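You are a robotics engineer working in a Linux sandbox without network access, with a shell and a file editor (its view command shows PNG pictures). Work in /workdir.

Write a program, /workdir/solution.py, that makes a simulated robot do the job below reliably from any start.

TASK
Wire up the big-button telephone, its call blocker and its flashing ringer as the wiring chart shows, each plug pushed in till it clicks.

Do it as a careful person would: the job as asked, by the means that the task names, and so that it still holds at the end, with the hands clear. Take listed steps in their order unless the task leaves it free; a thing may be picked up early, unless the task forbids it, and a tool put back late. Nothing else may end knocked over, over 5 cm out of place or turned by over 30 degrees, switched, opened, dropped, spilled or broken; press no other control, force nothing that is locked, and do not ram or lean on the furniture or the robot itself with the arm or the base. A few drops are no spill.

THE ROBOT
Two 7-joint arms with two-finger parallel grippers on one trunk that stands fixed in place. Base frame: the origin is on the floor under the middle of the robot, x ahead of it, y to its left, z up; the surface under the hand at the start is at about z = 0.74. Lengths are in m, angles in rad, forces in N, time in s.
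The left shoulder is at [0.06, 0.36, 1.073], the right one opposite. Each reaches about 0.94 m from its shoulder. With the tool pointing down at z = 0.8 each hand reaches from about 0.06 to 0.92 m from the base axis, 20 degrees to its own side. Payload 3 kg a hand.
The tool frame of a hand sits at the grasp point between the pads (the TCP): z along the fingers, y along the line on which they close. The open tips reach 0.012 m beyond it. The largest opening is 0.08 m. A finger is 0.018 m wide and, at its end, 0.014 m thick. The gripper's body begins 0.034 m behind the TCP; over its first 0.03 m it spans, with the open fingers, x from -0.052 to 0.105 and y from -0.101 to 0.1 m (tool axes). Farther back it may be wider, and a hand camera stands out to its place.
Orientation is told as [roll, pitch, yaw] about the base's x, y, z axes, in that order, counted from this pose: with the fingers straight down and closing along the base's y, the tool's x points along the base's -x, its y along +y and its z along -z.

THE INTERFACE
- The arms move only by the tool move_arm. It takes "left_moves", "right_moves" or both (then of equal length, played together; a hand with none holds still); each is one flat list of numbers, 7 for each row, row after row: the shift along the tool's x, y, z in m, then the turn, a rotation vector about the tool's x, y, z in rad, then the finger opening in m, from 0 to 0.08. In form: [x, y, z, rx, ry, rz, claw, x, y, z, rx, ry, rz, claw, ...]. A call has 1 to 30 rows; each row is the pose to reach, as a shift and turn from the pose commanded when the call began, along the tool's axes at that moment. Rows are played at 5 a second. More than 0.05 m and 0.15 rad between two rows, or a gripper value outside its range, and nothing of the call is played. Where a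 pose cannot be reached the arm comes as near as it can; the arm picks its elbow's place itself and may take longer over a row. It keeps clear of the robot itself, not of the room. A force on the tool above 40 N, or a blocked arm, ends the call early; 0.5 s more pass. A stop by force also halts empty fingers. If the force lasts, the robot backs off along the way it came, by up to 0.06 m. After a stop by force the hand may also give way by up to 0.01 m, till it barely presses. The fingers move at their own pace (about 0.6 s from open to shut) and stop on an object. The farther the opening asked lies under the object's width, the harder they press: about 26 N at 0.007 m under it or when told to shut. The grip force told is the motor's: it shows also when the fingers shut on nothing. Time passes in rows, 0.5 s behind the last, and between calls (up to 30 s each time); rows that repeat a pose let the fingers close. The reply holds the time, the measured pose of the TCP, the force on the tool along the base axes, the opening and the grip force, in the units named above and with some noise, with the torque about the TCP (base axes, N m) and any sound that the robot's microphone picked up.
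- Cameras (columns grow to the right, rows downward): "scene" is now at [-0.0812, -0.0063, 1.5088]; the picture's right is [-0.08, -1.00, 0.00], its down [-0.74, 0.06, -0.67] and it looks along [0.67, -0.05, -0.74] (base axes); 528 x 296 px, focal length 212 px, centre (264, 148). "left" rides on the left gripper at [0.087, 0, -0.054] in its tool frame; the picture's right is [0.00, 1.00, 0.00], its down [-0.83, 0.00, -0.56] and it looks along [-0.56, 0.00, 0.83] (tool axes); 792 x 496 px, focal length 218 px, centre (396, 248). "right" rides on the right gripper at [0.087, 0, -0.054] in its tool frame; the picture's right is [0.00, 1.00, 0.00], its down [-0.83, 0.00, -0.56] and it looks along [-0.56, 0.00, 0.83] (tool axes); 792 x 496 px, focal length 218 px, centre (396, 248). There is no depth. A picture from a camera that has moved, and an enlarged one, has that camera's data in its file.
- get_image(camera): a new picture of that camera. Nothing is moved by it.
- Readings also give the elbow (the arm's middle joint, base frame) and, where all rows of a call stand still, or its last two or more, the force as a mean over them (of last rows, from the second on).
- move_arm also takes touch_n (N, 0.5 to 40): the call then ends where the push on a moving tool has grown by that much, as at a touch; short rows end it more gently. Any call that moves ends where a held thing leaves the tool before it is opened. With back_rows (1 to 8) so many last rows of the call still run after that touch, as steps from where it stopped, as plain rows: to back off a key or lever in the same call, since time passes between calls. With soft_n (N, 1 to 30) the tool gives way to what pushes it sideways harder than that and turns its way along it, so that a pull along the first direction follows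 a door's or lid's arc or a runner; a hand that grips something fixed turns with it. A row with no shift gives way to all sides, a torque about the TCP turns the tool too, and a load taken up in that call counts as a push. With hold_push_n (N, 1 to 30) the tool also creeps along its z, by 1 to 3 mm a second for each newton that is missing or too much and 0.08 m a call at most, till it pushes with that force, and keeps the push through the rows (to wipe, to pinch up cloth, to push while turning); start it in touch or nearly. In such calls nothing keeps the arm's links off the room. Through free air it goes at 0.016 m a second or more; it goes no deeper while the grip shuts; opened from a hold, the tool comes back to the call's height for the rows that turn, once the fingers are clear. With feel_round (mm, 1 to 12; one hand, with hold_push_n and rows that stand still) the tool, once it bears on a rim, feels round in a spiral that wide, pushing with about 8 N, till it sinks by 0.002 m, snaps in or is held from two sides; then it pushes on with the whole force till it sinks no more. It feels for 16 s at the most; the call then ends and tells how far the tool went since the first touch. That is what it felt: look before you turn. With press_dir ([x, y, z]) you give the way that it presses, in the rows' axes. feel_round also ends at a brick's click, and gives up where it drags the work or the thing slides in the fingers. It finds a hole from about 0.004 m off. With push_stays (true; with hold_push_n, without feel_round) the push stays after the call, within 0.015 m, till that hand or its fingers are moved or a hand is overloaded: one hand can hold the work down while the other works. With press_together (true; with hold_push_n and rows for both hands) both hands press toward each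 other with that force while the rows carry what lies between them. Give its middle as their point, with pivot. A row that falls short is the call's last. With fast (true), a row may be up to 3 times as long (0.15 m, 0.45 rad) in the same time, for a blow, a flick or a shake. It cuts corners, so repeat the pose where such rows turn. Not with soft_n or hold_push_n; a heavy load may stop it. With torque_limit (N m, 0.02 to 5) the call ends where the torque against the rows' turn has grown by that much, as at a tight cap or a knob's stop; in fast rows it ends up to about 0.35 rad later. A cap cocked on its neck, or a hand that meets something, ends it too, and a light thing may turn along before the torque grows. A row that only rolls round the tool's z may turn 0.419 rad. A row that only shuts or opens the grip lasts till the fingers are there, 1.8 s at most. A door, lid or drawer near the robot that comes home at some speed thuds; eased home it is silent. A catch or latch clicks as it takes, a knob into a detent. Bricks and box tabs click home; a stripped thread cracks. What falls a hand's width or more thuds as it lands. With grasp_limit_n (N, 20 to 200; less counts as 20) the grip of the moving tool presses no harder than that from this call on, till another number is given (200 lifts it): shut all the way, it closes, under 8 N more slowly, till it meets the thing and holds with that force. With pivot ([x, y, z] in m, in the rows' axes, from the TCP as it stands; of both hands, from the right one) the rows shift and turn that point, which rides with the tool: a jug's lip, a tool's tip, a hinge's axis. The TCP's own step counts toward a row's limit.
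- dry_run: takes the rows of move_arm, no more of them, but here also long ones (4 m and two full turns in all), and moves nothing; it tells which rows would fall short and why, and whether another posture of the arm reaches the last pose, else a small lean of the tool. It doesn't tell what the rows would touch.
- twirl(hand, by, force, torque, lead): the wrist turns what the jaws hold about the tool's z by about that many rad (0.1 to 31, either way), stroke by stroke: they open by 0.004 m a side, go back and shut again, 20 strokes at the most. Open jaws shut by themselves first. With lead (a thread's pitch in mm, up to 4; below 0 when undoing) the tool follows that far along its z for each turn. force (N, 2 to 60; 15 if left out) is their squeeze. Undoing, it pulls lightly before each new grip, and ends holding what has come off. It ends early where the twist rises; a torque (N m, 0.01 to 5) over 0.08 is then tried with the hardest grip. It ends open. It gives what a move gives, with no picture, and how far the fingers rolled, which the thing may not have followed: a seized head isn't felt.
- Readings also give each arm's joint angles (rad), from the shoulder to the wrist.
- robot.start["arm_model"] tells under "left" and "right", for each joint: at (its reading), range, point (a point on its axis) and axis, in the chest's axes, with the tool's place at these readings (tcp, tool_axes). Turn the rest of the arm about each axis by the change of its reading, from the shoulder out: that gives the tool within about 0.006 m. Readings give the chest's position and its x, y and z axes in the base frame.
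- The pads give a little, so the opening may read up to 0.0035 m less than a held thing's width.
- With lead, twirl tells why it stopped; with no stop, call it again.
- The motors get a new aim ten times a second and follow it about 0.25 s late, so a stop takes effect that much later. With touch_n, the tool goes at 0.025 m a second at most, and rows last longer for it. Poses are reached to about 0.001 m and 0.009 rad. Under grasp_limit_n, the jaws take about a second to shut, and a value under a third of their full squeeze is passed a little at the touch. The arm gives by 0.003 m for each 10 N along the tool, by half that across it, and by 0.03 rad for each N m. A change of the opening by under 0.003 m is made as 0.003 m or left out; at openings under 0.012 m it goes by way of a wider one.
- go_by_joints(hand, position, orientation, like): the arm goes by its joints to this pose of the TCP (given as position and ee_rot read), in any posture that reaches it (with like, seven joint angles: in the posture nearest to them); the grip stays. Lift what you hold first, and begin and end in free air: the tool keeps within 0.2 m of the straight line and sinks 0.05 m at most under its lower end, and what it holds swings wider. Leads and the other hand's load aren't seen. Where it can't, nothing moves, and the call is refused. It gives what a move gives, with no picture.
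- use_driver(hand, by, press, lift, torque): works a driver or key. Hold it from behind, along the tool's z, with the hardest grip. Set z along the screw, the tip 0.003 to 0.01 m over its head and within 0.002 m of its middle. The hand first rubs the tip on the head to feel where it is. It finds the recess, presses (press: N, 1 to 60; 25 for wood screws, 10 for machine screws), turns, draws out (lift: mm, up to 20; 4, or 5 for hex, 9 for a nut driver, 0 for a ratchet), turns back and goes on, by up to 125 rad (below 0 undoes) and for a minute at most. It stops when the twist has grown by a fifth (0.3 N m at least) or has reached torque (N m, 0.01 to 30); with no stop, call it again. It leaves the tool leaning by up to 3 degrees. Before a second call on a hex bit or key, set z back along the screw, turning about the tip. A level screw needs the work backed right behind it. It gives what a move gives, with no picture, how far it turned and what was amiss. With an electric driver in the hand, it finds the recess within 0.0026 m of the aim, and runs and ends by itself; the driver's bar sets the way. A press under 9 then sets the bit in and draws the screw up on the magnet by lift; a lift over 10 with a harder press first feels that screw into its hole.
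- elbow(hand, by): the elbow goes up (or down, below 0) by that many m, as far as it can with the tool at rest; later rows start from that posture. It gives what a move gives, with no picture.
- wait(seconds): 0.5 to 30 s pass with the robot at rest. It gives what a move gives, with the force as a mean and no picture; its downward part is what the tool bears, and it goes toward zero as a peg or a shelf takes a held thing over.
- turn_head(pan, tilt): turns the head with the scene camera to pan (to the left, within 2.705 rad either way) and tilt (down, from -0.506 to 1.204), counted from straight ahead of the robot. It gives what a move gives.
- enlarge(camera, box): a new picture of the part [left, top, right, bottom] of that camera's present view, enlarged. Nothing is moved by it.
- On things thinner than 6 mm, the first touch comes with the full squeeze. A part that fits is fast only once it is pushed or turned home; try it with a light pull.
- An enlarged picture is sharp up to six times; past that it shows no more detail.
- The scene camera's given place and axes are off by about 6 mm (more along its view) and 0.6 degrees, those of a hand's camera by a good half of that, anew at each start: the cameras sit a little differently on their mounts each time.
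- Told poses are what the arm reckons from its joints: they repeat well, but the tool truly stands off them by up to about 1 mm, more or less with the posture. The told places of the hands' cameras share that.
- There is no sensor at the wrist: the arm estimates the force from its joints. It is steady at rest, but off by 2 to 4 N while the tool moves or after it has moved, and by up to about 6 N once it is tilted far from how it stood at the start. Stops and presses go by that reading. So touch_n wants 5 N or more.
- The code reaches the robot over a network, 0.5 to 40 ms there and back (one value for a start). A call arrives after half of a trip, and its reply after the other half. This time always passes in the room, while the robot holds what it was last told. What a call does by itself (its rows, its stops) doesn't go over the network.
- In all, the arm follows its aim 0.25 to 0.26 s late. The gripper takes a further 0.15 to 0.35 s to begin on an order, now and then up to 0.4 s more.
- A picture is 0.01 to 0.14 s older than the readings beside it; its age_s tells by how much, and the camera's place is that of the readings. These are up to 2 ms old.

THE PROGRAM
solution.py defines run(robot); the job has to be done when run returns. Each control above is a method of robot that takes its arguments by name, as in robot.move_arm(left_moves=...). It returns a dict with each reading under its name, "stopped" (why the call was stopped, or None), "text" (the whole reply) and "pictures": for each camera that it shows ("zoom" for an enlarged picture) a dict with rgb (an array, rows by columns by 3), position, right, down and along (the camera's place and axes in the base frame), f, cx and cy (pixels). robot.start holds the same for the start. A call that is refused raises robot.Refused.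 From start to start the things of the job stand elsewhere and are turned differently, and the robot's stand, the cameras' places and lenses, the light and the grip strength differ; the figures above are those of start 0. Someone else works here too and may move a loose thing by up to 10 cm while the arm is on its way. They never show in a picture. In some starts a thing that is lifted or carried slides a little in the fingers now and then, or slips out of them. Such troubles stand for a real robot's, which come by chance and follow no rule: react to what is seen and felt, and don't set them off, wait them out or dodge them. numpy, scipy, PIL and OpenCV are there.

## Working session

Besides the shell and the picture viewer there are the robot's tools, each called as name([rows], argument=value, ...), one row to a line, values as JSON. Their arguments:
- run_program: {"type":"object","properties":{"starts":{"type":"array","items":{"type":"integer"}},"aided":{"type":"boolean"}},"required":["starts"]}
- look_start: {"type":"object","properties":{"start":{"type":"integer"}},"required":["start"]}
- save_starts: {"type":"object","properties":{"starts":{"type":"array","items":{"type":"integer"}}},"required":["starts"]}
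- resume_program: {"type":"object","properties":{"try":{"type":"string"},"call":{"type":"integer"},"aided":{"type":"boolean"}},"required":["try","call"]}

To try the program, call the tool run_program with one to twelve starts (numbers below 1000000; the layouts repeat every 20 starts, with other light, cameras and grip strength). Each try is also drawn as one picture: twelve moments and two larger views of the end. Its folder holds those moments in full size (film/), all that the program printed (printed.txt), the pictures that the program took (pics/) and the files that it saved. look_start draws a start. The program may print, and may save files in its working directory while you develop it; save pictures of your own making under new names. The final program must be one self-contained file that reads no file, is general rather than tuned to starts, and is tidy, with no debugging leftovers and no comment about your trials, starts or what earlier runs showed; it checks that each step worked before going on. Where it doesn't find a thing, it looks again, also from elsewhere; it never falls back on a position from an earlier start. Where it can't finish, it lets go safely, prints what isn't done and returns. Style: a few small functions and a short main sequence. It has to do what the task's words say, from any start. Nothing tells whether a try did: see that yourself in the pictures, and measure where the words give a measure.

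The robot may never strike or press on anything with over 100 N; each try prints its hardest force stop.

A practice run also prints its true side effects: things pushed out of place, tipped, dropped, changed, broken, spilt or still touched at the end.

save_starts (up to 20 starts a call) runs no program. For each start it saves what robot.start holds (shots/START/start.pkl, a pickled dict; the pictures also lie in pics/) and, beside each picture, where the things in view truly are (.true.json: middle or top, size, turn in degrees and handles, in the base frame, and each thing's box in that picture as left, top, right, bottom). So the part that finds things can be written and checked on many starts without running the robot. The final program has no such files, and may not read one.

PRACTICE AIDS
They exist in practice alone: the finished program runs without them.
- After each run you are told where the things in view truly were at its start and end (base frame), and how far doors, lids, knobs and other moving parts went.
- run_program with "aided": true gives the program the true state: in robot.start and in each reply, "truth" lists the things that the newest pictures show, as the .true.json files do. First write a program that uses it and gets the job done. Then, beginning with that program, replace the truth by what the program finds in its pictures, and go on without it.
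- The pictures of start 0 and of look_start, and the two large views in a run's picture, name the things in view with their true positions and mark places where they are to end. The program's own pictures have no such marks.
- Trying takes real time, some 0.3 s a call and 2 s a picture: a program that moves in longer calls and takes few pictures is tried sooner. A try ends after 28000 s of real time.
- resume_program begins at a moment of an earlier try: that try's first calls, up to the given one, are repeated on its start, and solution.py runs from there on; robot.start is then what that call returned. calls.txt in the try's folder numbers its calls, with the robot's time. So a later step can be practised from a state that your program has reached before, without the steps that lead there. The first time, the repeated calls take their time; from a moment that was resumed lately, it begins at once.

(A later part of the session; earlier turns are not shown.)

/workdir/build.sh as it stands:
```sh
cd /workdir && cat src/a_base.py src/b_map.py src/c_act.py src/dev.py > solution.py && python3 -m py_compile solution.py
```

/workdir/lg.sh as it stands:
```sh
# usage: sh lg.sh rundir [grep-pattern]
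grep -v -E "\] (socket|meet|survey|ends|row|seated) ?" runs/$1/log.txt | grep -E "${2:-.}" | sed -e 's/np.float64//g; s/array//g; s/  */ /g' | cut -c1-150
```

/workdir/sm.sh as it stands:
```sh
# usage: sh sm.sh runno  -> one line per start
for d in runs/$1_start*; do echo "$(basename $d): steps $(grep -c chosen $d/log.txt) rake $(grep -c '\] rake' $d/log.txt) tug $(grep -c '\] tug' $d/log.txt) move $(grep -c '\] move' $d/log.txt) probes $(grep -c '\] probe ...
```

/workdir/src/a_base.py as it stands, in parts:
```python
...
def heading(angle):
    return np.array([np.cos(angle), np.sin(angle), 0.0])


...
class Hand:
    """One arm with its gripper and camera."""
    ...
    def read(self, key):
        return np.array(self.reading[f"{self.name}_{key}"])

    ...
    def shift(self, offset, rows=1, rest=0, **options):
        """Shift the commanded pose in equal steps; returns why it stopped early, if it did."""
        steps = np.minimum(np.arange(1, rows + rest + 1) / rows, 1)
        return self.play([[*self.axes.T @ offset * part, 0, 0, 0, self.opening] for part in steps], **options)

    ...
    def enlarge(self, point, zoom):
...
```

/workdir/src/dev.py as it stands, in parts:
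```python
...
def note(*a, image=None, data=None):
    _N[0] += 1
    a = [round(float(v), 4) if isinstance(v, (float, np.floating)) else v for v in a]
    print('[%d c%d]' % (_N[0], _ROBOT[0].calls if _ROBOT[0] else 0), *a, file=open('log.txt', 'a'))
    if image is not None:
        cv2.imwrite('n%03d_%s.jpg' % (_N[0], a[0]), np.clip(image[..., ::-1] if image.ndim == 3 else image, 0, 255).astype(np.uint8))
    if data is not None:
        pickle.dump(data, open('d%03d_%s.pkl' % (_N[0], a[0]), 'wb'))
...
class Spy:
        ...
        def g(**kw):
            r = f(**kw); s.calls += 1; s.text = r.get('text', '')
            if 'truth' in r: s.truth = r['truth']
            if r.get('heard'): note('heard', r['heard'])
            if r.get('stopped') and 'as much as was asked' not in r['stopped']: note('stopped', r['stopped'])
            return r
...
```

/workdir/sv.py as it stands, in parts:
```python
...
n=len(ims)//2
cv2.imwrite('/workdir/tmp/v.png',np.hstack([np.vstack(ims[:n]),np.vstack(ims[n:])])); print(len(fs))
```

```bash
cd /workdir && sh sm.sh 018; for k in 13 16; do echo == $k; sh lg.sh 018_start$k "chosen|SETBACK|push|tug|rake|move|connect|stopped|doubt|unwired|unwind" | cut -c1-125 | awk '/chosen/{printf "\n%s %s %s %s %s %s %s", $1,$2,$4,$5,$6,$7,$9; next} {$1="";$2=""; printf " |%s", substr($0,1,62)}'; echo; done
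```

```text
018_start11: steps 23 rake 3 tug 4 move 0 probes 13 setb 5 thud 0 stop 6  end 10
018_start13: steps 30 rake 2 tug 7 move 0 probes 26 setb 18 thud 0 stop 8  end 9
018_start16: steps 30 rake 2 tug 7 move 0 probes 19 setb 19 thud 0 stop 5  end 8
018_start17: steps 27 rake 2 tug 7 move 1 probes 24 setb 13 thud 0 stop 10  end 9
018_start2: steps 24 rake 2 tug 10 move 0 probes 22 setb 9 thud 0 stop 0  end 10
018_start3: steps 30 rake 9 tug 8 move 0 probes 17 setb 13 thud 3 stop 1  end 9
018_start4: steps 30 rake 2 tug 9 move 0 probes 23 setb 14 thud 0 stop 6  end 7
018_start9: steps 30 rake 4 tug 8 move 0 probes 25 setb 13 thud 0 stop 1  end 9
== 13

[11 c30] grey [-0.0109 0.1696 0.006 1.7328 |  connect left line terminal LINE 0.12 0.0076 |  push True [-0.0001 -0.0006 -0.0001] 18.3076 [-12.9 1.2 1.8]
[23 c73] grey [0.228 0.146 0.006] -1.6199 |  tug 0.8987 [0.1962 0.1454 0.006 ] -1.6228 [0.1701 0.1306 0.0
[29 c98] grey [0.202 0.112 0.006] -5.2567 |  connect left call blocker LINE 0.12 0.0076 |  push True [-0.0005 0.0013 -0.0001] 14.7174 [-8.7 1.9 1.2]
[41 c140] black [0.3669 0.0469 0.006 1.628 |  rake black [0.3669 0.0269 0.0156] 0.084 -0.0005 stopped in r
[45 c159] white [0.231 0.166 0.006] 3.3705 |  connect left call blocker PHONE 0.12 0.0076 |  push True [-0. 0.0009 -0.0004] 9.8038 [-7.2 0.9 4.6]
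[57 c200] white [0.594 0.166 0.006] -2.6679 |  connect right telephone LINE 0.12 0.0076 |  push True [-0.0015 -0.0094 0.0008] 33.7896 [-33.9 -2.1 6.6] |  SETBACK the right hand did not arrive
[71 c260] red [0.673 0.1192 0.006 -1.3914 |  connect right flashing ringer 9 V 0.3 0.0059 |  push True [-0.0004 0.0014 -0.0004] 12.0047 [-12. 1. 1.8]
[83 c303] red [0.207 0.1934 0.006 1.6979 |  connect left power block 9 V 0.12 0.0076 |  push True [-0.0009 0.0018 -0.0002] 9.5014 [-9.5 0.3 3.3]
[101 c367] blue [0.7 0.08 0.006] 3.5688 |  rake blue [0.7 0.06 0.0156] 0.052 -0.0004 None
[105 c386] blue [0.69 0.124 0.006] 3.0881 |  connect right flashing ringer BELL 0.12 0.0074 |  push True [-0.0004 -0.0002 -0.0002] 18.312 [-17.4 2.2 4.7]
[117 c430] blue [0.423 0.1285 0.006 1.4361 |  connect right telephone BELL 0.3 0.0059 |  SETBACK something is in the way of the fingers at the blue l
[127 c456] blue [0.424 0.125 0.006] -1.0534 |  tug 1.2302 [0.4659 0.1246 0.006 ] 1.6684 [0.4962 0.1765 0.00
[133 c481] blue [0.46 0.1658 0.006 1.3662 |  connect right telephone BELL 0.3 0.0059 |  push False [ 0.0034 -0.0006 -0.0028] 35.2098 [-35.6 -5.8 7.1 |  SETBACK the right hand did not arrive
[147 c541] blue [0.5588 0.026 0.006 -0.0824 |  stopped stopped in row 2 (right hand): the force on the tool |  short [0.3209, -0.27, 1.247] right joints allow a turn about |  SETBACK the right hand did not arrive
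[153 c558] blue [0.5578 0.026 0.006 -0.0824 |  SETBACK the right hand did not arrive
[159 c576] blue [0.5578 0.026 0.006 -0.0824 |  tug 1.1208 [0.556 0.0747 0.006 ] 0.1537 [0.5263 0.1268 0.006 |  SETBACK the fingers did not close on the blue lead
[166 c598] blue [0.5578 0.026 0.006 -0.0824 |  stopped stopped in row 2 (right hand): the force on the tool |  short 0.2591, 1.2461] right joints allow a turn about the to |  SETBACK the right hand did not arrive
[172 c615] black [0.3704 0.1071 0.006 1.9247 |  connect left call blocker 6 V 0.12 0.0076 |  push True [-0.0005 0.0053 0.0012] 22.6261 [-17.3 5.3 -0.7] |  unwind left [ 1.412 0.532 -1.1 2.059 0.604 0.911 -0.033]
[194 c698] black [0.4369 0.1179 0.006 -1.339 |  connect left power block 6 V 0.12 0.0076 |  SETBACK something is in the way of the fingers at the black 
[204 c724] black [0.433 0.1163 0.006 -1.2692 |  tug 1.4554 [0.3994 0.1261 0.006 ] 1.9108 [0.3394 0.1264 0.00 |  SETBACK the right hand did not arrive
[213 c751] black [0.402 0.093 0.006] -4.1902 |  connect left power block 6 V 0.12 0.0076 |  push True [-0.0002 0.0004 0.0002] 14.5331 [-13.5 6.6 4.8]
[225 c795] blue [0.556 0.026 0.006] 4.8818 |  stopped stopped in row 2 (right hand): the force on the tool |  short 267, 1.2459] right joints allow a turn about the tool' |  SETBACK the right hand did not arrive
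[231 c813] blue [0.557 0.026 0.006] 6.8739 |  tug 1.1174 [0.5535 0.0578 0.006 ] -0.1274 [0.504 0.1447 0.00 |  SETBACK the blue lead does not lie as it seemed
[237 c830] blue [0.557 0.026 0.006] 8.8856 |  stopped stopped in row 2 (right hand): the force on the tool |  short .319, -0.263, 1.246] right joints allow a turn about t |  SETBACK the right hand did not arrive
[243 c847] blue [0.5579 0.026 0.006 -0.0998 |  stopped stopped in row 2 (right hand): the force on the tool |  short 171, -0.255, 1.2451] right joints allow a turn about t |  SETBACK the right hand did not arrive
[249 c864] blue [0.5577 0.026 0.006 -0.1347 |  tug 1.1113 [0.5535 0.0579 0.006 ] -0.1331 [0.5039 0.1448 0.0 |  SETBACK the blue lead does not lie as it seemed
[255 c881] blue [0.5569 0.027 0.006 -0.1173 |  stopped stopped in row 2 (right hand): the force on the tool |  short .253, 1.2439] right joints allow a turn about the tool |  SETBACK the right hand did not arrive
[261 c899] blue [0.557 0.026 0.006] 16.8682 |  stopped stopped in row 2 (right hand): the force on the tool |  short .245, 1.2431] right joints allow a turn about the tool |  SETBACK the right hand did not arrive
[267 c917] blue [0.557 0.026 0.006] 18.8676 |  tug 1.0988 [0.5534 0.0579 0.006 ] -0.148 [0.5038 0.1448 0.00 |  SETBACK the fingers did not close on the blue lead
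[274 c940] blue [0.5578 0.026 0.006 -0.1173 |  stopped stopped in row 2 (right hand): the force on the tool |  short 3119, -0.2369, 1.24] right joints allow a turn about t |  SETBACK the right hand did not arrive
== 16

[11 c30] black [0.178 0.0319 0.006 1.5307 |  rake black [0.178 0.0169 0.0156] 0.095 -0.0003 None
[15 c49] black [0.178 0.1204 0.006 1.7925 |  connect left call blocker 6 V 0.12 0.0076 |  push True [ 0. 0.0011 -0.0007] 21.2611 [-18.9 -0.2 4.1]
[27 c94] black [0.4259 0.0895 0.006 -1.0175 |  tug 0.7921 [0.3907 0.1102 0.006 ] -1.0761 [0.366 0.1273 0.00
[33 c118] black [0.3985 0.1096 0.006 -1.0 |  connect left power block 6 V 0.12 0.0076 |  push True [-0.0001 -0.0001 -0.0005] 14.9962 [-14.4 2.3 5.9]
[45 c161] grey [0.041 0.061 0.006] 3.1559 |  connect left line terminal LINE 0.12 0.0076 |  push True [ 0. 0.0012 -0.0003] 17.7306 [-14.7 0.6 2.9]
[57 c205] grey [0.241 0.1261 0.006 -1.4363 |  connect left call blocker LINE 0.12 0.0076 |  stopped stopped in row 10 (left hand): the force on the tool |  short 8, -0.3711, 1.3791] left joints allow a turn about the |  SETBACK the left hand did not arrive
[69 c237] grey [0.1844 0.1016 0.006 -0.808 |  connect left call blocker LINE 0.12 0.0076 |  SETBACK the fingers did not close on the grey lead
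[79 c267] grey [0.1932 0.1029 0.006 -0.8778 |  tug 0.9566 [0.1625 0.1282 0.006 ] -0.8971 [0.1027 0.1331 0.0
[85 c291] grey [0.1712 0.1429 0.006 -1.0873 |  connect left call blocker LINE 0.12 0.0076 |  push True [-0.0003 0.0012 0.0003] 16.5428 [-11. 0.3 4.1]
[97 c334] blue [0.461 0.1022 0.006 1.7751 |  rake blue [0.461 0.0822 0.0156] 0.036 0.0003 None
[101 c352] blue [0.4701 0.1314 0.006 2.002 |  connect right telephone BELL 0.3 0.0059 |  push False [ 0.0031 -0.0188 -0.0017] 34.1364 [-35.3 -7.9 6.9 |  SETBACK the right hand did not arrive |  unwind right [ 1.737 -0.257 -1.222 2.546 -0.374 0.719 0.895]
[115 c420] white [0.23 0.1728 0.006 1.6529 |  connect left call blocker PHONE 0.12 0.0076 |  push True [ 0.0005 -0.0015 0. ] 23.0443 [-22.9 2.7 5.4] |  SETBACK the left hand did not arrive
[129 c467] white [0.586 0.161 0.006] -3.9088 |  connect right telephone LINE 0.12 0.0076 |  push False [-0.0022 -0.0167 -0.0016] 33.64 [-33.5 3.3 4.2] |  SETBACK the right hand did not arrive
[142 c533] white [0.451 0.045 0.006] -4.5488 |  connect right telephone LINE 0.12 0.0076 |  SETBACK telephone LINE was not found
[152 c559] white [0.451 0.045 0.006] -2.5456 |  tug 0.9635 [0.45 0.082 0.006] -0.0821 [0.4842 0.1313 0.006 ] |  SETBACK the fingers did not close on the white lead
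[159 c582] white [0.45 0.045 0.006] -0.5071 |  connect right telephone LINE 0.12 0.0076 |  SETBACK telephone LINE was not found
[169 c608] white [0.451 0.045 0.006] 1.4712 |  tug 0.9623 [0.4499 0.0812 0.006 ] -0.1202 [0.484 0.1305 0.00 |  SETBACK the fingers did not close on the white lead
[176 c630] white [0.451 0.045 0.006] 3.4539 |  connect right telephone LINE 0.12 0.0076 |  SETBACK telephone LINE was not found
[186 c656] blue [0.7773 0.0498 0.006 -0.7208 |  connect right flashing ringer BELL 0.4 0.0005 |  push True [-0. -0.0003 0. ] 11.6322 [-11.1 3.2 -1.9]
[198 c699] blue [0.552 0.048 0.006] -4.2293 |  stopped stopped in row 2 (right hand): the force on the tool |  short : [0.2211, -0.1891, 1.3] right joints allow a turn abo |  SETBACK the right hand did not arrive |  unwind right [ 1.632 -0.211 -1.119 2.555 -0.304 0.702 0.841]
[205 c717] blue [0.5519 0.048 0.006 -0.0575 |  stopped stopped in row 2 (right hand): the force on the tool |  short 9, -0.286, 1.312] right joints allow a turn about the  |  SETBACK the right hand did not arrive
[211 c734] blue [0.552 0.048 0.006] -0.3001 |  tug 1.1071 [0.5497 0.085 0.006 ] -0.0283 [0.5839 0.1343 0.00 |  SETBACK the fingers did not close on the blue lead
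[218 c756] blue [0.552 0.048 0.006] 1.739 |  stopped stopped in row 2 (right hand): the force on the tool |  short [0.262, -0.2621, 1.3108] right joints allow a turn abo |  SETBACK the right hand did not arrive
[224 c773] blue [0.5519 0.048 0.006 -0.0575 |  stopped stopped in row 2 (right hand): the force on the tool |  short 0.2479, 1.3098] right joints allow a turn about the to |  SETBACK the right hand did not arrive
[230 c791] red [0.67 0.189 0.006] 4.9425 |  connect right flashing ringer 9 V 0.3 0.0059 |  push True [ 0.0003 0.0039 -0.0004] 18.8269 [-15.2 1.9 2.2] |  unwind right [-0.969 -0.684 1.141 2.749 0.82 0.902 -0.431]
[252 c870] red [0.226 0.1999 0.006 1.5482 |  connect left power block 9 V 0.12 0.0076 |  push True [ 0.0001 0.0019 -0.0006] 14.0361 [-14.1 -0.2 3.5]
[264 c912] white [0.451 0.045 0.006] 5.4711 |  tug 1.0037 [0.4495 0.082 0.006 ] -0.1521 [0.4836 0.1314 0.00 |  SETBACK the fingers did not close on the white lead |  unwind right [-0.33 0.112 1.014 2.363 -0.141 0.724 0.873]
[272 c935] blue [0.553 0.048 0.006] 5.6567 |  tug 1.035 [0.5506 0.0819 0.006 ] -0.065 [0.5848 0.1312 0.006 |  SETBACK the fingers did not close on the blue lead
[279 c958] white [0.451 0.045 0.006] 7.4677 |  connect right telephone LINE 0.12 0.0076 |  SETBACK telephone LINE was not found
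[289 c984] blue [0.552 0.048 0.006] 7.7312 |  SETBACK the right hand did not arrive
```

```bash
cd /workdir && sed -n '/\[101 c352/,/\[115 c420/p;/\[129 c467/,/\[142 c533/p' runs/018_start16/log.txt | cut -c1-170 | grep -v -E "socket|survey"; grep -h "heard" runs/018*/log.txt | cut -d']' -f2 | sort | uniq -c; grep -h "push" runs/018*/log.txt | grep False | cut -c1-100; sed -n '/\[133 c481/,/\[147 c541/p' runs/018_start13/log.txt | cut -c1-170 | grep -v -E "socket|survey"
```

```text
[101 c352] chosen blue [0.4701 0.1314 0.006 ] 2.002 2.4015 0
[102 c354] connect right telephone BELL 0.3 0.0059
[105 c359] meet telephone BELL 0.0 [0.5548 0.0041 0.0304]
[106 c362] close (array([0.4699, 0.1306, 0.006 ]), np.float64(2.0194163510572047), np.float32(0.07910091))
[107 c368] grip 0.0 0.0 0.011 31.0 [0.4746 0.1285 0.0151]
[108 c375] probe (0, 0) [ 0.0003  0.0049 -0.0003] [ 3.4  2.8 -3.1]
[109 c403] push False [ 0.0031 -0.0188 -0.0017] 34.1364 [-35.3  -7.9   6.9]
[110 c404] short [-0.01, 0.16, -0.04] right_finger_gap: 0.011 right_gripper_force: 31.2 right_joint angles: [1.012, 0.63, -0.447, 2.286, 0.721, 0.058, 0.079] right_elbow:
[111 c404] SETBACK the right hand did not arrive
[112 c409] unwind right [ 1.737 -0.257 -1.222  2.546 -0.374  0.719  0.895]
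[113 c412] phone 0.6592 [0.5057 0.0238 0.    ] -0.0524
[115 c420] chosen white [0.23   0.1728 0.006 ] 1.6529 3.8807 0
[129 c467] chosen white [0.586 0.161 0.006] -1.5411 -3.9088 0
[130 c469] connect right telephone LINE 0.12 0.0076
[133 c474] meet telephone LINE 0.0 [0.4633 0.0031 0.0304]
[134 c477] close (array([0.585, 0.16 , 0.006]), np.float64(-1.506148737971341), np.float32(0.0057129837))
[135 c482] grip -0.0001 0.0 0.0141 31.0 [0.5804 0.1609 0.014 ]
[136 c489] probe (0, 0) [-0.0009  0.0059 -0.    ] [-0.6  2.8 -1.3]
[137 c517] push False [-0.0022 -0.0167 -0.0016] 33.64 [-33.5   3.3   4.2]
[138 c518] short  [-0.18, 0.04, -0.02] right_finger_gap: 0.0141 right_gripper_force: 30.7 right_joint angles: [0.764, 0.611, -0.194, 2.108, 0.093, 0.332, 0.66] right_elbo
[139 c518] SETBACK the right hand did not arrive
[140 c525] phone 0.6542 [0.506  0.0299 0.    ] -0.0349
[142 c533] chosen white [0.451 0.045 0.006] -0.0052 -4.5488 0
      3  heard pop
     74  heard snap
      1  heard thud
      1  heard thud, thud
      1  short oints allow a turn about the tool's z of: [1.92, -3.665
      1  short ts allow a turn about the tool's z of: [3.84, -3.316
[142 c525] push False [ 0.0034 -0.0006 -0.0028] 35.2098 [-35.6  -5.8   7.1]
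[109 c403] push False [ 0.0031 -0.0188 -0.0017] 34.1364 [-35.3  -7.9   6.9]
[137 c517] push False [-0.0022 -0.0167 -0.0016] 33.64 [-33.5   3.3   4.2]
[238 c740] push False [0.0003 0.0028 0.    ] 32.2186 [-4.6 -0.5  1.6]
[271 c852] push False [-0.0002  0.0052  0.0033] 33.841 [-34.2  -1.4   9.2]
[294 c940] push False [-0.0006  0.0029  0.0066] 34.7178 [-35.6  -6.1  11.5]
[308 c990] push False [-0.0002  0.002   0.0037] 33.7997 [-34.5  -4.5  12.8]
[110 c384] push False [-0.0004 -0.0066  0.    ] 35.71 [-35.5  -3.9   7.4]
[59 c232] push False [ 0.0001 -0.0059 -0.0069] 35.6051 [-35.6  -1.1   0.4]
[161 c575] push False [ 0.0008 -0.0076  0.0047] 33.0297 [-33.1   0.3  17.3]
[277 c944] push False [ 0.0005  0.005  -0.0086] 33.2033 [-33.2  -1.    4.5]
[103 c375] push False [0.0008 0.0066 0.0006] 31.529 [-3.9  3.5  5.6]
[115 c426] push False [ 0.      0.0069 -0.0023] 35.0998 [-35.2  -0.4   3.7]
[130 c486] push False [0.0005 0.0069 0.0005] 35.4796 [-35.3  -3.6   4.3]
[133 c481] chosen blue [0.46   0.1658 0.006 ] 1.3662 -2.6506 0
[134 c483] connect right telephone BELL 0.3 0.0059
[137 c488] meet telephone BELL 0.0 [0.5567 0.0055 0.0303]
[138 c491] close (array([0.4591, 0.167 , 0.006 ]), np.float64(1.3662432643041382), np.float32(0.93936235))
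[139 c496] grip 0.0015 0.0 0.0113 38.3 [0.465  0.1685 0.016 ]
[140 c503] probe (0, 0) [-0.0004  0.015   0.0001] [-0.9  1.1 -1.7]
[141 c507] probe (0, -2.2) [ 0.0003  0.0121 -0.0031] [-2.5  0.9 -1.9]
[142 c525] push False [ 0.0034 -0.0006 -0.0028] 35.2098 [-35.6  -5.8   7.1]
[143 c526] short e: [0.8, 2.0, -6.0] right_moment: [-0.21, 0.09, -0.06] right_finger_gap: 0.0113 right_gripper_force: 37.7 right_joint angles: [0.356, 0.777, -0.14, 1.861
[144 c526] SETBACK the right hand did not arrive
[145 c533] phone 0.6207 [0.5096 0.006  0.    ] -0.0698
[147 c541] chosen blue [0.5588 0.026  0.006 ] -0.0824 -3.1841 0
```

```bash
cd /workdir && sed -n '372,378p' runs/018_start16/calls.txt; grep -n "\] phone" runs/018_start16/log.txt | head -8 | tail -2; cat src/a_base.py src/b_map.py src/c_act.py src/dev.py > solution.py; cat >> solution.py <<'E'

def run(robot):
    robot = Spy(robot)
    h = Hand(robot, "right"); h.opening = 0
    yaw = h.read("ee_rot")[2]; ahead = heading(yaw); p0 = h.position
    def tr():
        r = robot.get_image(camera="right")
        T = r['truth']; T = T['things'] if isinstance(T, dict) else T
        return [(t['name'][-9:], t.get('centre'), t.get('yaw')) for t in T if t['name'] in ('big-button telephone', 'big-button telephone handset') or (t['name'] == 'blue lead plug' and t['centre'][2] > .76)]
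    note('t', tr())
    for i in range(30):
        h.shift(0.0013 * ahead, rest=1)
        note('s', i, h.position, (h.position - p0) @ ahead, h.read('contact_force'), h.read('moment'), tr() if i % 3 == 0 else '')
        if -h.read('contact_force') @ ahead > 36: break
    note('t', tr())
    r = robot.get_image(camera="scene")
    r = robot.enlarge(camera="right", box=[296, 180, 496, 380])
E
```

```text
372 511.6 s move_arm
373 512.5 s move_arm
374 513.4 s move_arm
375 515.9 s move_arm
376 516.9 s move_arm
377 517.8 s move_arm
378 518.8 s move_arm
67:[67 c233] phone 0.6575 [0.5067 0.0058 0.    ] -0.0524
77:[77 c263] phone 0.6595 [0.5067 0.0058 0.    ] -0.0524
```

resume_program(try="018_start16", call=375, aided=true)

```text
start 16: the program ran to its end; ended at 545 s after 44 calls; force stops 2, the hardest at 50 N; side effects: tl phone is still touched; tl blue lead a is still touched; picture: runs/019_start16/film.png
truly, at the start (base frame, m): grey telephone lead middle [0.572, 0.232, 0.743]; grey lead plug middle [0.607, 0.381, 0.746], turned -13.0 degrees; grey lead plug middle [0.536, 0.084, 0.746], turned 167.0 degrees; white telephone lead middle [0.46, -0.069, 0.743]; white lead plug middle [0.465, 0.189, 0.746], turned -1.0 degrees; white lead plug middle [0.453, -0.327, 0.746], turned 179.0 degrees; blue telephone lead middle [0.537, -0.214, 0.743]; blue lead plug middle [0.516, -0.047, 0.746], turned 7.0 degrees; blue lead plug middle [0.558, -0.382, 0.746], turned -173.0 degrees; black telephone lead middle [0.591, 0.071, 0.743]; black lead plug middle [0.608, 0.226, 0.746], turned -7.0 degrees; black lead plug middle [0.573, -0.085, 0.746], turned 173.0 degrees; red telephone lead middle [0.437, 0.052, 0.743]; red lead plug middle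 [0.462, 0.357, 0.746], turned -5.0 degrees; red lead plug middle [0.413, -0.253, 0.746], turned 175.0 degrees; big-button telephone handset middle [0.692, -0.175, 0.815], turned -98.0 degrees
truly, at the end (base frame, m): grey telephone lead middle [0.558, 0.353, 0.758]; grey lead plug middle [0.643, 0.403, 0.77], turned -96.0 degrees; grey lead plug middle [0.635, 0.299, 0.77], turned -95.0 degrees; white telephone lead middle [0.46, -0.069, 0.743]; white lead plug middle [0.465, 0.189, 0.746], turned -1.0 degrees; white lead plug middle [0.453, -0.327, 0.746], turned 179.0 degrees; blue telephone lead middle [0.503, -0.237, 0.75]; blue lead plug middle [0.6, -0.15, 0.77], turned -96.0 degrees; black telephone lead middle [0.543, 0.187, 0.761]; black lead plug middle [0.624, 0.208, 0.77], turned -97.0 degrees; black lead plug middle [0.617, 0.114, 0.77], turned -97.0 degrees; red telephone lead middle [0.437, 0.052, 0.743]; red lead plug middle [0.461, 0.357, 0.746], turned -5.0 degrees; big-button telephone handset middle [0.705, -0.174, 0.815], turned -95.0 degrees; big-button telephone middle [0.71, -0.114, 0.773], turned -95.0 degrees; wiring chart middle [0.87, 0.25, 0.873], turned -107.0 degrees
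```

```bash
cd /workdir && cut -d']' -f2- runs/019_start16/log.txt | cut -c1-230; ls runs/019_start16/pics | tail -3
```

```text
 t [('lead plug', [0.584, -0.145, 0.77], -97.0), ('e handset', [0.692, -0.175, 0.815], -98.0), ('telephone', [0.7, -0.115, 0.773], -98.0)]
 s 0 [ 0.5768 -0.1449  0.7795] 0.0 [ 0.3  2.6 -1.7] [-0.22 -0.02  0.  ] [('lead plug', [0.584, -0.145, 0.77], -97.0), ('e handset', [0.692, -0.175, 0.815], -98.0), ('telephone', [0.7, -0.115, 0.773], -98.0)]
 s 1 [ 0.5768 -0.1449  0.7795] 0.0 [-2.6  2.3 -1. ] [-0.23 -0.01 -0.02] 
 s 2 [ 0.5768 -0.1448  0.7796] -0.0 [-8.7  1.3  0.6] [-0.23 -0.02 -0.07] 
 s 3 [ 0.577  -0.1448  0.7796] 0.0002 [-10.7   1.1   1.1] [-0.24  0.01 -0.08] [('lead plug', [0.584, -0.145, 0.77], -97.0), ('e handset', [0.693, -0.175, 0.815], -98.0), ('telephone', [0.7, -0.115, 0.773], -98.0)]
 s 4 [ 0.5782 -0.145   0.7796] 0.0014 [-9.4  2.1  0.1] [-0.35  0.04 -0.11] 
 s 5 [ 0.5796 -0.1452  0.7797] 0.0028 [-9.5  1.5 -0.3] [-0.21  0.   -0.15] 
 s 6 [ 0.5813 -0.1455  0.7795] 0.0045 [-10.7   2.4  -1. ] [-0.19 -0.19 -0.06] [('lead plug', [0.588, -0.146, 0.77], -97.0), ('e handset', [0.696, -0.175, 0.815], -97.0), ('telephone', [0.704, -0.115, 0.773], -97.0)]
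 s 7 [ 0.5818 -0.1456  0.7798] 0.005 [-11.9   1.7  -1.5] [-0.18 -0.29 -0.08] 
 s 8 [ 0.5843 -0.1456  0.7793] 0.0075 [-8.4  1.7 -0.5] [-0.16 -0.13  0.09] 
 s 9 [ 0.585  -0.1463  0.7796] 0.0083 [-10.3   2.4   1.3] [-0.22  0.01  0.06] [('lead plug', [0.592, -0.147, 0.77], -97.0), ('e handset', [0.699, -0.175, 0.815], -97.0), ('telephone', [0.707, -0.115, 0.773], -97.0)]
 s 10 [ 0.5851 -0.1463  0.7796] 0.0084 [-12.1   1.5   2.2] [-0.23  0.01  0.02] 
 s 11 [ 0.586  -0.1462  0.7792] 0.0093 [-14.    0.1   3.3] [-0.14  0.1  -0.05] 
 s 12 [ 0.5867 -0.1465  0.7795] 0.01 [-14.4  -0.4   5. ] [-0.03  0.02 -0.14] [('lead plug', [0.594, -0.147, 0.77], -97.0), ('e handset', [0.699, -0.175, 0.815], -97.0), ('telephone', [0.707, -0.115, 0.773], -97.0)]
 heard snap
 s 13 [ 0.588  -0.1467  0.7795] 0.0113 [-14.1  -0.6   4.5] [-0.07  0.01 -0.1 ] 
 s 14 [ 0.5888 -0.147   0.7795] 0.0122 [-14.8   0.    4.4] [-0.09  0.05 -0.12] 
 s 15 [ 0.5898 -0.1474  0.7794] 0.0132 [-17.    0.3   4.1] [-0.28  0.1  -0.16] [('lead plug', [0.597, -0.148, 0.77], -97.0), ('e handset', [0.7, -0.175, 0.815], -96.0), ('telephone', [0.707, -0.115, 0.773], -96.0)]
 s 16 [ 0.5906 -0.1481  0.7796] 0.0141 [-18.7   0.4   4.2] [-0.47  0.03 -0.14] 
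 s 17 [ 0.5906 -0.1481  0.7796] 0.0141 [-23.8  -0.6   5.5] [-0.49  0.01 -0.18] 
 s 18 [ 0.591  -0.1484  0.7796] 0.0145 [-26.2  -1.3   6.3] [-0.47  0.01 -0.17] [('lead plug', [0.598, -0.149, 0.77], -97.0), ('e handset', [0.702, -0.175, 0.815], -96.0), ('telephone', [0.708, -0.115, 0.773], -96.0)]
 s 19 [ 0.5944 -0.1491  0.7793] 0.018 [-20.5  -5.1   4.8] [-0.09  0.19  0.05] 
 s 20 [ 0.5945 -0.1491  0.7793] 0.0181 [-23.5  -4.2   5.7] [-0.08  0.17  0.02] 
 s 21 [ 0.5945 -0.1491  0.7793] 0.0181 [-26.3  -4.4   6.4] [-0.09  0.18  0.02] [('lead plug', [0.6, -0.15, 0.77], -96.0), ('e handset', [0.705, -0.174, 0.815], -95.0), ('telephone', [0.71, -0.114, 0.773], -95.0)]
 s 22 [ 0.5948 -0.1491  0.7793] 0.0184 [-27.2  -4.7   6.3] [-0.09  0.29 -0.01] 
 s 23 [ 0.5963 -0.1494  0.7791] 0.0199 [-27.4  -3.9   6. ] [-0.09  0.13  0.06] 
 s 24 [ 0.598  -0.1496  0.7786] 0.0216 [-26.4  -4.5   5.2] [-0.17  0.1   0.06] [('lead plug', [0.6, -0.15, 0.77], -96.0), ('e handset', [0.705, -0.174, 0.815], -95.0), ('telephone', [0.71, -0.114, 0.773], -95.0)]
 s 25 [ 0.5996 -0.1497  0.7786] 0.0232 [-24.6  -4.    5.1] [-0.14  0.2  -0.01] 
 s 26 [ 0.5998 -0.1497  0.7786] 0.0234 [-25.9  -3.7   3.8] [-0.11  0.2   0.  ] 
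 s 27 [ 0.5998 -0.1497  0.7786] 0.0234 [-32.4  -4.6   5.3] [-0.12  0.21  0.  ] [('lead plug', [0.6, -0.15, 0.77], -96.0), ('e handset', [0.705, -0.174, 0.815], -95.0), ('telephone', [0.71, -0.114, 0.773], -95.0)]
 s 28 [ 0.5999 -0.1497  0.7786] 0.0235 [-35.2  -4.9   6.1] [-0.1   0.24  0.  ] 
 stopped stopped in row 2 (right hand): the force on the tool passed its limit at 42 N (the readings are from after the stop); the commanded pose is now the measured one
 s 29 [ 0.5999 -0.1498  0.7786] 0.0235 [-3.6  0.6  2.2] [-0.05 -0.03  0.03] 
 t [('lead plug', [0.6, -0.15, 0.77], -96.0), ('e handset', [0.705, -0.174, 0.815], -95.0), ('telephone', [0.71, -0.114, 0.773], -95.0)]
465_scene.png
466_zoom.json
466_zoom.png
```

```bash
cd /workdir && cat > pf.py <<'E'
import sys,glob,re
for f in sorted(glob.glob(f'/workdir/runs/{sys.argv[1]}_start*/log.txt')):
    L=open(f).read().split('\n'); blk=[]
    for l in L:
        if '] chosen' in l: blk=[]
        blk.append(l)
        if '] push' in l:
            pr=[re.sub(r'\s+',' ',x) for x in blk if '] probe' in x]
            if 'False' in l or len(pr)>2:
                c=[x for x in blk if '] connect' in x][0]; g=[x for x in blk if '] grip' in x][0]
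                ds=[re.search(r'probe (\(.*?\)) \[ ?(\S+) (\S+)',x) for x in pr]
                print(f.split('/')[-2][4:],c[:60],'|',' '.join(g.split()[3:7]),'|',' '.join('%s:%.1f'%(m[1].replace(' ',''),1000*float(m[3])) for m in ds),'|',re.sub(r'\s+',' ',l.split('] ',1)[1])[:48])
E
python3 pf.py 018; grep -B1 "\] stopped" runs/018*/log.txt | grep -v "^--" | sed -e 's/runs.018_//; s/.log.txt//; s/stopped stopped in//; s/the force on the tool passed its limit at//; s/(the readings.*//; s/  */ /g' | cut -c1-90 | paste - - | grep -v -E "start1[36]"
```

```text
start11 [204 c675] connect left power block 6 V 0.12 0.0076 | -0.0002 0.0 0.0114 26.2 | (0,0):7.2 (0,-2.2):8.1 (0,2.2):4.6 | push True [-0.0006 -0. 0.0001] 11.9881 [-11.9 2.
start13 [84 c305] connect left power block 9 V 0.12 0.0076 | -0.0005 0.0 0.011 37.6 | (0,0):8.5 (0,-2.2):9.1 (0,2.2):8.7 (0,-4.4):10.3 (0,4.4):10.2 (2,0):10.0 (-2,0):5.0 | push True [-0.0009 0.0018 -0.0002] 9.5014 [-9.5 
start13 [134 c483] connect right telephone BELL 0.3 0.0059 | 0.0015 0.0 0.0113 38.3 | (0,0):15.0 (0,-2.2):12.1 | push False [ 0.0034 -0.0006 -0.0028] 35.2098 [-3
start13 [173 c617] connect left call blocker 6 V 0.12 0.0076 | 0.0017 0.0 0.0109 37.6 | (0,0):14.8 (0,-2.2):14.8 (0,2.2):12.9 (0,-4.4):14.9 (0,4.4):11.0 (2,0):14.8 (-2,0):14.3 (0,6.6):13.6 (0,-6.6):15.0 (0,4.4):12.4 | push True [-0.0005 0.0053 0.0012] 22.6261 [-17.3
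start16 [102 c354] connect right telephone BELL 0.3 0.0059 | 0.0 0.0 0.011 31.0 | (0,0):4.9 | push False [ 0.0031 -0.0188 -0.0017] 34.1364 [-3
start16 [130 c469] connect right telephone LINE 0.12 0.0076 | -0.0001 0.0 0.0141 31.0 | (0,0):5.9 | push False [-0.0022 -0.0167 -0.0016] 33.64 [-33.
start16 [231 c793] connect right flashing ringer 9 V 0.3 0.0059 | -0.0004 0.0 0.011 31.1 | (0,0):7.8 (0,-2.2):11.3 (0,2.2):11.2 (0,-4.4):12.2 (0,4.4):12.2 (2,0):10.6 (-2,0):8.6 (0,6.6):12.3 (0,-6.6):12.2 (0,0):8.5 | push True [ 0.0003 0.0039 -0.0004] 18.8269 [-15.
start17 [230 c708] connect right power block 9 V 0.4 -0.0059 | 0.0033 0.0 0.0105 43.1 | (0,0):6.1 | push False [0.0003 0.0028 0. ] 32.2186 [-4.6 -0.
start17 [262 c813] connect right power block 9 V 0.4 -0.0059 | 0.0015 0.0 0.0123 43.3 | (0,0):7.6 (0,-2.2):8.2 (0,2.2):5.6 | push False [-0.0002 0.0052 0.0033] 33.841 [-34.2
start17 [278 c870] connect right power block 9 V 0.4 -0.0059 | 0.0008 0.0 0.012 43.4 | (0,0):10.4 (0,-2.2):9.9 (0,2.2):8.5 (0,-4.4):9.8 (0,4.4):7.8 (2,0):10.1 (-2,0):9.9 (0,6.6):9.0 (0,-6.6):9.9 (0,4.4):7.5 | push False [-0.0006 0.0029 0.0066] 34.7178 [-35.
start17 [301 c958] connect right power block 9 V 0.4 -0.0059 | 0.001 0.0 0.0123 42.9 | (0,0):5.6 | push False [-0.0002 0.002 0.0037] 33.7997 [-34.5
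start2 [103 c346] connect right flashing ringer BELL 0.3 0.0052 | 0.0019 0.0 0.0109 26.4 | (0,0):5.3 | push False [-0.0004 -0.0066 0. ] 35.71 [-35.5 -3
start2 [116 c402] connect right flashing ringer 9 V 0.3 0.0059 | -0.0006 0.0 0.0111 25.7 | (0,0):7.8 (0,-2.2):10.0 (0,2.2):8.9 (0,-4.4):10.8 (0,4.4):10.8 (2,0):9.0 (-2,0):9.5 (0,6.6):10.7 (0,-6.6):10.8 (0,0):8.3 | push True [-0.0003 0.0024 -0.0004] 20.7298 [-17.
start2 [137 c482] connect left power block 9 V 0.12 0.0076 | -0.0002 0.0 0.0112 26.3 | (0,0):7.8 (0,-2.2):9.0 (0,2.2):5.3 | push True [-0.0004 -0.0002 0.0006] 19.3497 [-16.
start3 [74 c242] connect left call blocker 6 V 0.4 0.005 | -0.0 -0.5 0.011 30.1 | (0,0):8.3 (0,-2.2):10.3 (0,2.2):9.4 (0,-4.4):10.6 (0,4.4):10.5 (2,0):9.4 (-2,0):6.3 | push True [-0.0003 0.002 -0.0005] 13.7732 [-11.8
start3 [125 c421] connect left call blocker PHONE 0.12 0.0076 | 0.0001 0.0 0.0142 29.9 | (0,0):11.9 (0,-2.2):12.3 (0,2.2):10.5 | push True [ 0.0003 -0.0022 0.0036] 28.8223 [-17.
start4 [52 c189] connect right flashing ringer BELL 0.3 0.0039 | 0.0036 0.0 0.0109 35.3 | (0,0):11.5 | push False [ 0.0001 -0.0059 -0.0069] 35.6051 [-3
start4 [153 c530] connect left call blocker LINE 0.12 0.0076 | 0.0052 0.0 0.0145 35.3 | (0,0):11.3 (0,-2.2):11.1 | push False [ 0.0008 -0.0076 0.0047] 33.0297 [-33
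start4 [261 c874] connect left call blocker 6 V 0.12 0.0076 | 0.0046 0.0 0.0108 34.8 | (0,0):14.9 (0,-2.2):14.9 (0,2.2):14.9 (0,-4.4):13.2 (0,4.4):14.9 (2,0):14.7 (-2,0):14.9 (0,6.6):14.9 (0,-6.6):12.0 (0,-6.6):12.0 | push False [ 0.0005 0.005 -0.0086] 33.2033 [-33.
start9 [42 c151] connect left call blocker 6 V 0.12 0.0076 | 0.0015 0.0 0.011 40.7 | (0,0):9.3 (0,-2.2):7.4 (0,2.2):11.1 (0,-4.4):9.9 (0,4.4):11.0 (2,0):9.6 (-2,0):11.0 (0,6.6):11.1 (0,-6.6):11.0 (0,-2.2):7.3 | push True [ 0.0004 0.0024 -0.003 ] 19.2226 [-14.
start9 [95 c343] connect left call blocker LINE 0.12 0.0076 | -0.0002 0.0 0.0142 40.0 | (0,0):10.2 | push False [0.0008 0.0066 0.0006] 31.529 [-3.9 3
start9 [108 c394] connect left call blocker LINE 0.12 0.0076 | -0.0002 0.0 0.0144 39.9 | (0,0):9.7 | push False [ 0. 0.0069 -0.0023] 35.0998 [-35.2 -
start9 [121 c444] connect left call blocker LINE 0.3 0.0059 | -0.0005 -0.25 0.0143 39.8 | (0,0):11.8 (0,-2.2):14.4 (0,2.2):8.3 | push False [0.0005 0.0069 0.0005] 35.4796 [-35.3
start9 [205 c751] connect right flashing ringer 9 V 0.3 0.0059 | -0.0002 0.0 0.0109 40.0 | (0,0):8.2 (0,-2.2):8.8 (0,2.2):6.0 | push True [-0.0006 0.0013 0.0002] 16.8997 [-16.7
start11-[95 c341] grip 0.0035 0.0 0.0143 25.9 [0.2339 0.1102 0.0168]	start11:[96 c344] row 8 (left hand): 50 N 
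start11-[98 c344] SETBACK the left hand did not arrive	start11:[99 c347] row 3 (left hand): 46 N 
start11-[179 c616] grip -0.0004 0.0 0.0114 26.1 [0.1958 0.1365 0.0131]	start11:[180 c618] row 15 (left hand): 48 N 
start11-[223 c736] grip 0.0035 0.0 0.011 26.0 [0.2877 0.1342 0.0166]	start11:[224 c738] row 6 (left hand): 47 N 
start11-[226 c738] SETBACK the left hand did not arrive	start11:[227 c741] row 3 (left hand): 43 N 
start11-[228 c741] short 401, 1.338] left joints allow a turn about the tool's z of: [5.06	start11:[229 c744] row 2 (left hand): 49 N 
start17-[169 c565] grip 0.0043 0.0 0.0144 43.0 [0.2327 0.151 0.0178]	start17:[170 c567] row 17 (left hand): 45 N 
start17-[172 c567] SETBACK the left hand did not arrive	start17:[173 c570] row 3 (left hand): 49 N 
start17-[174 c570] short .3931, 1.362] left joints allow a turn about the tool's z of: [4.	start17:[175 c572] row 1 (left hand): 42 N 
start17-[176 c572] short , -0.3931, 1.362] left joints allow a turn about the tool's z of:	start17:[177 c573] row 1 (left hand): 42 N 
start17-[180 c574] short 0.04, 0.0] right_finger_gap: 0.0801 right_gripper_force: 0.2 righ	start17:[181 c577] row 2 (left hand): 49 N 
start17-[182 c577] short 1, 1.362] left joints allow a turn about the tool's z of: [4.363,	start17:[183 c579] row 3 (left hand): 48 N 
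start17-[198 c623] push True [ 0.0004 0.0015 -0.0004] 17.7923 [-14.8 0.1 5.7]	start17:[199 c627] row 4 (left hand): 56 N 
start17-[200 c627] short 2] left joints allow a turn about the tool's z of: [4.538, -2.618	start17:[201 c628] row 5 (left hand): 48 N 
start17-[203 c628] SETBACK the left hand did not arrive	start17:[204 c631] row 4 (left hand): 44 N 
start17-[236 c728] probe (0, 0) [-0.0002 0.0061 0. ] [-0.9 0.9 0.3]	start17:[237 c740] row 2 (right hand): 40 N 
start3-[280 c885] heard thud, thud	start3:[281 c885] row 4 (right hand): 46 N 
start4-[106 c402] grip 0.0001 0.0 0.0141 35.7 [0.2206 0.1062 0.0139]	start4:[107 c405] row 6 (left hand): 48 N 
start4-[110 c408] heard pop	start4:[111 c408] row 3 (left hand): 58 N 
start4-[138 c485] grip -0.0001 0.0 0.0141 35.0 [0.2047 0.1176 0.0134]	start4:[139 c488] row 5 (left hand): 48 N 
start4-[141 c488] SETBACK the left hand did not arrive	start4:[142 c491] row 3 (left hand): 50 N 
start4-[172 c606] grip -0.0001 0.25 0.0143 35.3 [0.1834 0.0649 0.013 ]	start4:[173 c609] row 4 (left hand): 57 N 
start4-[175 c609] SETBACK the left hand did not arrive	start4:[176 c612] row 3 (left hand): 55 N 
start9-[101 c363] probe (0, 0) [0.0004 0.0102 0.0012] [0.4 2.4 3.4]	start9:[102 c375] row 2 (left hand): 41 N 
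```

```bash
cd /workdir && sh build.sh && cat > sv2.py <<'E'
import sys,glob,cv2,numpy as np
# usage: sv2.py run_start:note ...  -> last survey before that note, and the one after; crop by env S0,S1
import os
ims=[]; x0,x1=int(os.environ.get('X0',100)),int(os.environ.get('X1',700))
for a in sys.argv[1:]:
    r,n=a.split(':'); n=int(n)
    fs=sorted(glob.glob(f'/workdir/runs/{r}/n*_survey.jpg')+glob.glob(f'/workdir/runs/{r}/n*_end.jpg'),key=lambda f:int(f.split('/n')[-1].split('_')[0]))
    ns=[int(f.split('/n')[-1].split('_')[0]) for f in fs]
    i=max(k for k,v in enumerate(ns) if v<=n)
    row=[]
    for f in fs[i:i+2]:
        im=cv2.imread(f)[:,x0:x1].copy(); cv2.putText(im,r[4:]+' '+f.split('/n')[-1][:3],(2,240),0,.5,(255,255,255),1); im[-2:]=0; im[:,-2:]=0; row.append(im)
    while len(row)<2: row.append(row[0]*0)
    ims.append(np.hstack(row))
cv2.imwrite('/workdir/tmp/v.png',np.vstack(ims))
E
python3 sv2.py 018_start11:95 018_start11:179 018_start17:169 018_start4:106 018_start9:95
```

```text
(no output)
```

View /workdir/tmp/v.png

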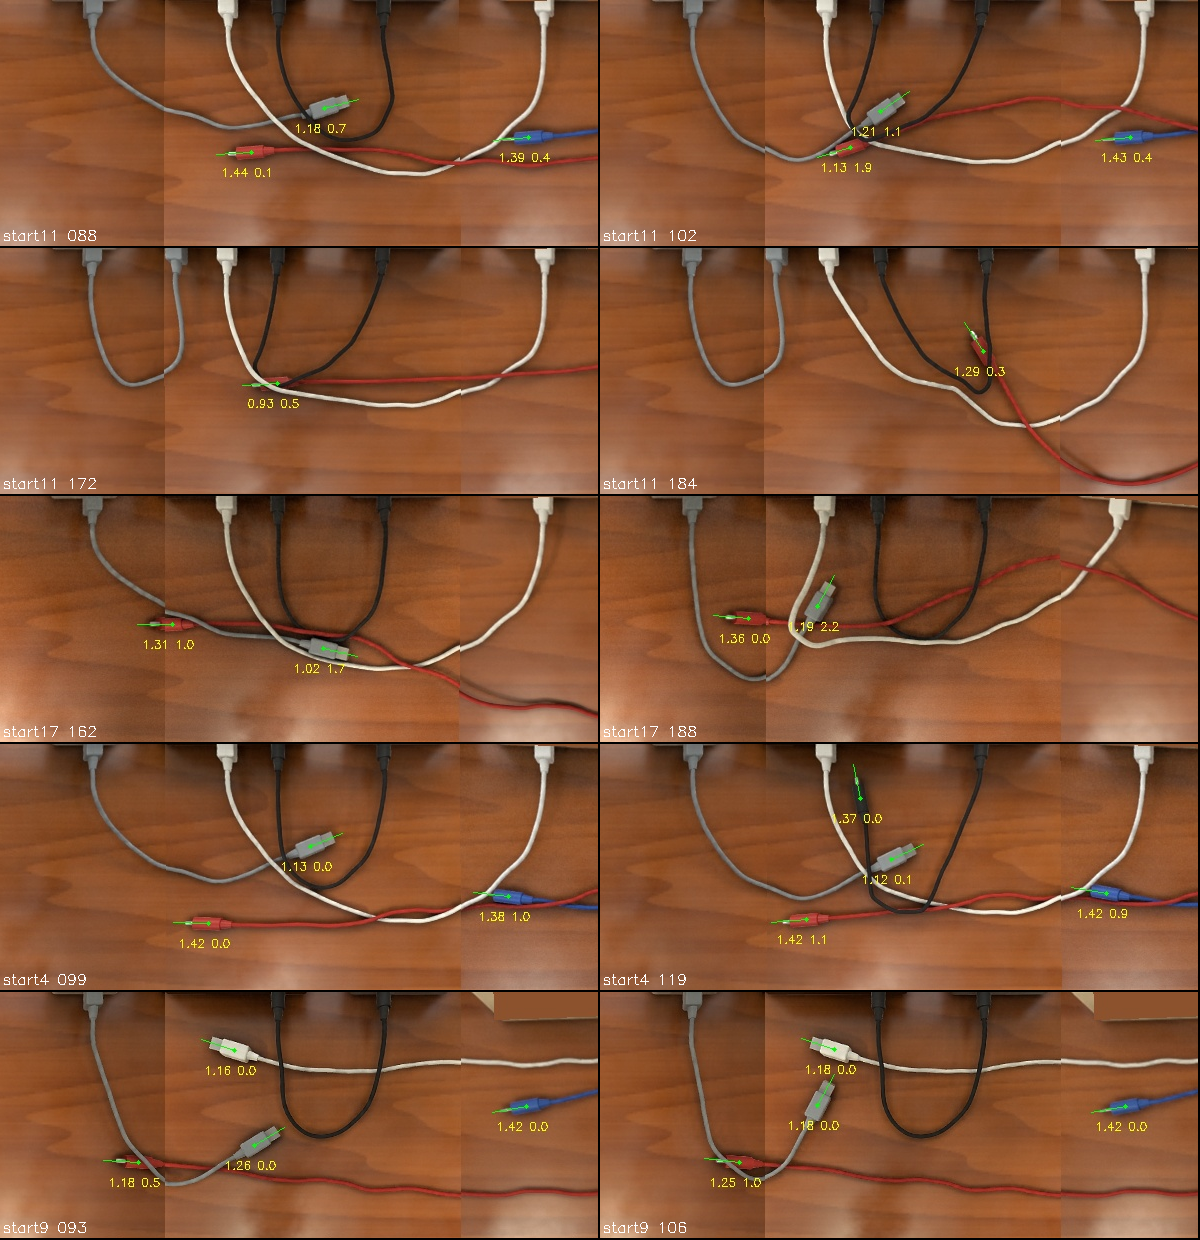

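```bash
cd /workdir && cat > lc.sh <<'E'
# compact log: sh lc.sh run_start [from note] [to note]
awk -v a=${2:-0} -v b=${3:-99999} '{n=substr($1,2)+0} n>=a && n<=b' runs/$1/log.txt | grep -E "\] (chosen|SETBACK|push|tug|rake|move|connect|stopped|doubt|unwired|unwind|press|snag|heard (pop|thud)|trapped|lay)" | sed -e 's/  */ /g; s/\[ /[/g; s/\([0-9]\.[0-9][0-9][0-9]\)[0-9]*/\1/g; s/0\.\([0-9]\)/.\1/g; s/stopped stopped in//; s/the force on the tool passed its limit at//; s/(the readings.*//' | awk '/chosen/{printf "\n%s%s %s %s %s %s", $1,$2,$4,$5,$6,$8; next} {$1="";$2=""; printf " |%s", substr($0,3,46)}'; echo
E
sh lc.sh 018_start9 0 150; ls runs/018_start9/n*close.jpg | xargs -n1 basename | tr '\n' ' '; python3 - <<'E'
import cv2,numpy as np,glob
L=open('/workdir/runs/018_start9/log.txt').read().split('\n')
import re
calls=[int(re.match(r'\[\d+ c(\d+)',l)[1]) for l in L if '] close' in l]
print(calls); print(len(glob.glob('/workdir/runs/018_start9/pics/*.png')))
E
ls runs/018_start9/pics | sed -n '100,104p'
```

```text
[11c30] black [.546 .053 ] |connect right power block 6 V .3 .005 |push True [-.001 -.000 .000] 2.878 [-2.3 -7.5 
[23c77] black [.291 .294 ] |tug 3.462 [.296 .234 .006 ] -.009 [.331 .185 .
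[29c101] black [.251 .293 ] |tug 1.914 [.273 .237 .006 ] -.283 [.276 .208 .
[35c125] black [.202 .286 ] |tug 1.74 [.240 .24 .006 ] -.595 [.245 .180 .00
[41c149] black [.16 .185 ] |connect left call blocker 6 V .12 .007 |push True [.000 .002 -.003 ] 19.222 [-14.7 -1.
[62c228] grey [.033 .052 ] |rake grey [.033 .032 .015] .078 -.000 None
[66c247] grey [.059 .115 ] |connect left line terminal LINE .12 .007 |push True [.000 -.000 .000] 11.847 [-9.2 -1.4 
[78c291] grey [.221 .059 ] |connect left call blocker LINE .12 .007 |SETBACK something is in the way of the fingers
[88c317] grey [.224 .058 ] |tug 1.481 [.178 .095 .006 ] -.765 [.121 .177 .
[94c341] grey [.169 .152 ] |connect left call blocker LINE .12 .007 |row 2 (left hand): 41 N |push False [.000 .006 .000] 31.529 [-3.9 3.5 5 |SETBACK the plug did not click into call block
[107c392] grey [.132 .113 ] |connect left call blocker LINE .12 .007 |push False [0. .006 -.002] 35.099 [-35.2 -.4 3 |SETBACK the left hand did not arrive
[120c442] grey [.110 .028 ] |connect left call blocker LINE .3 .005 |push False [.000 .006 .000] 35.479 [-35.3 -3.6 |SETBACK the left hand did not arrive
[135c502] grey [.087 .013 ] |connect left call blocker LINE .3 .005 |SETBACK call blocker LINE was not found
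[145c528] grey [.087 .013 ] |tug .981 [.090 .053 .006 ] .325 [.056 .102 .00 |SETBACK the fingers did not close on the grey 
n016_close.jpg n025_close.jpg n031_close.jpg n037_close.jpg n046_close.jpg n071_close.jpg n083_close.jpg n090_close.jpg n099_close.jpg n112_close.jpg n125_close.jpg n147_close.jpg n172_close.jpg n184_close.jpg n195_close.jpg n209_close.jpg n223_close.jpg n235_close.jpg n253_close.jpg n260_close.jpg n270_close.jpg n290_close.jpg [42, 80, 104, 128, 159, 258, 301, 320, 351, 402, 452, 531, 606, 653, 711, 759, 809, 853, 915, 934, 966, 1032]
231
1105_zoom.png
1108_zoom.json
1108_zoom.png
1110_right.json
1110_right.png
```

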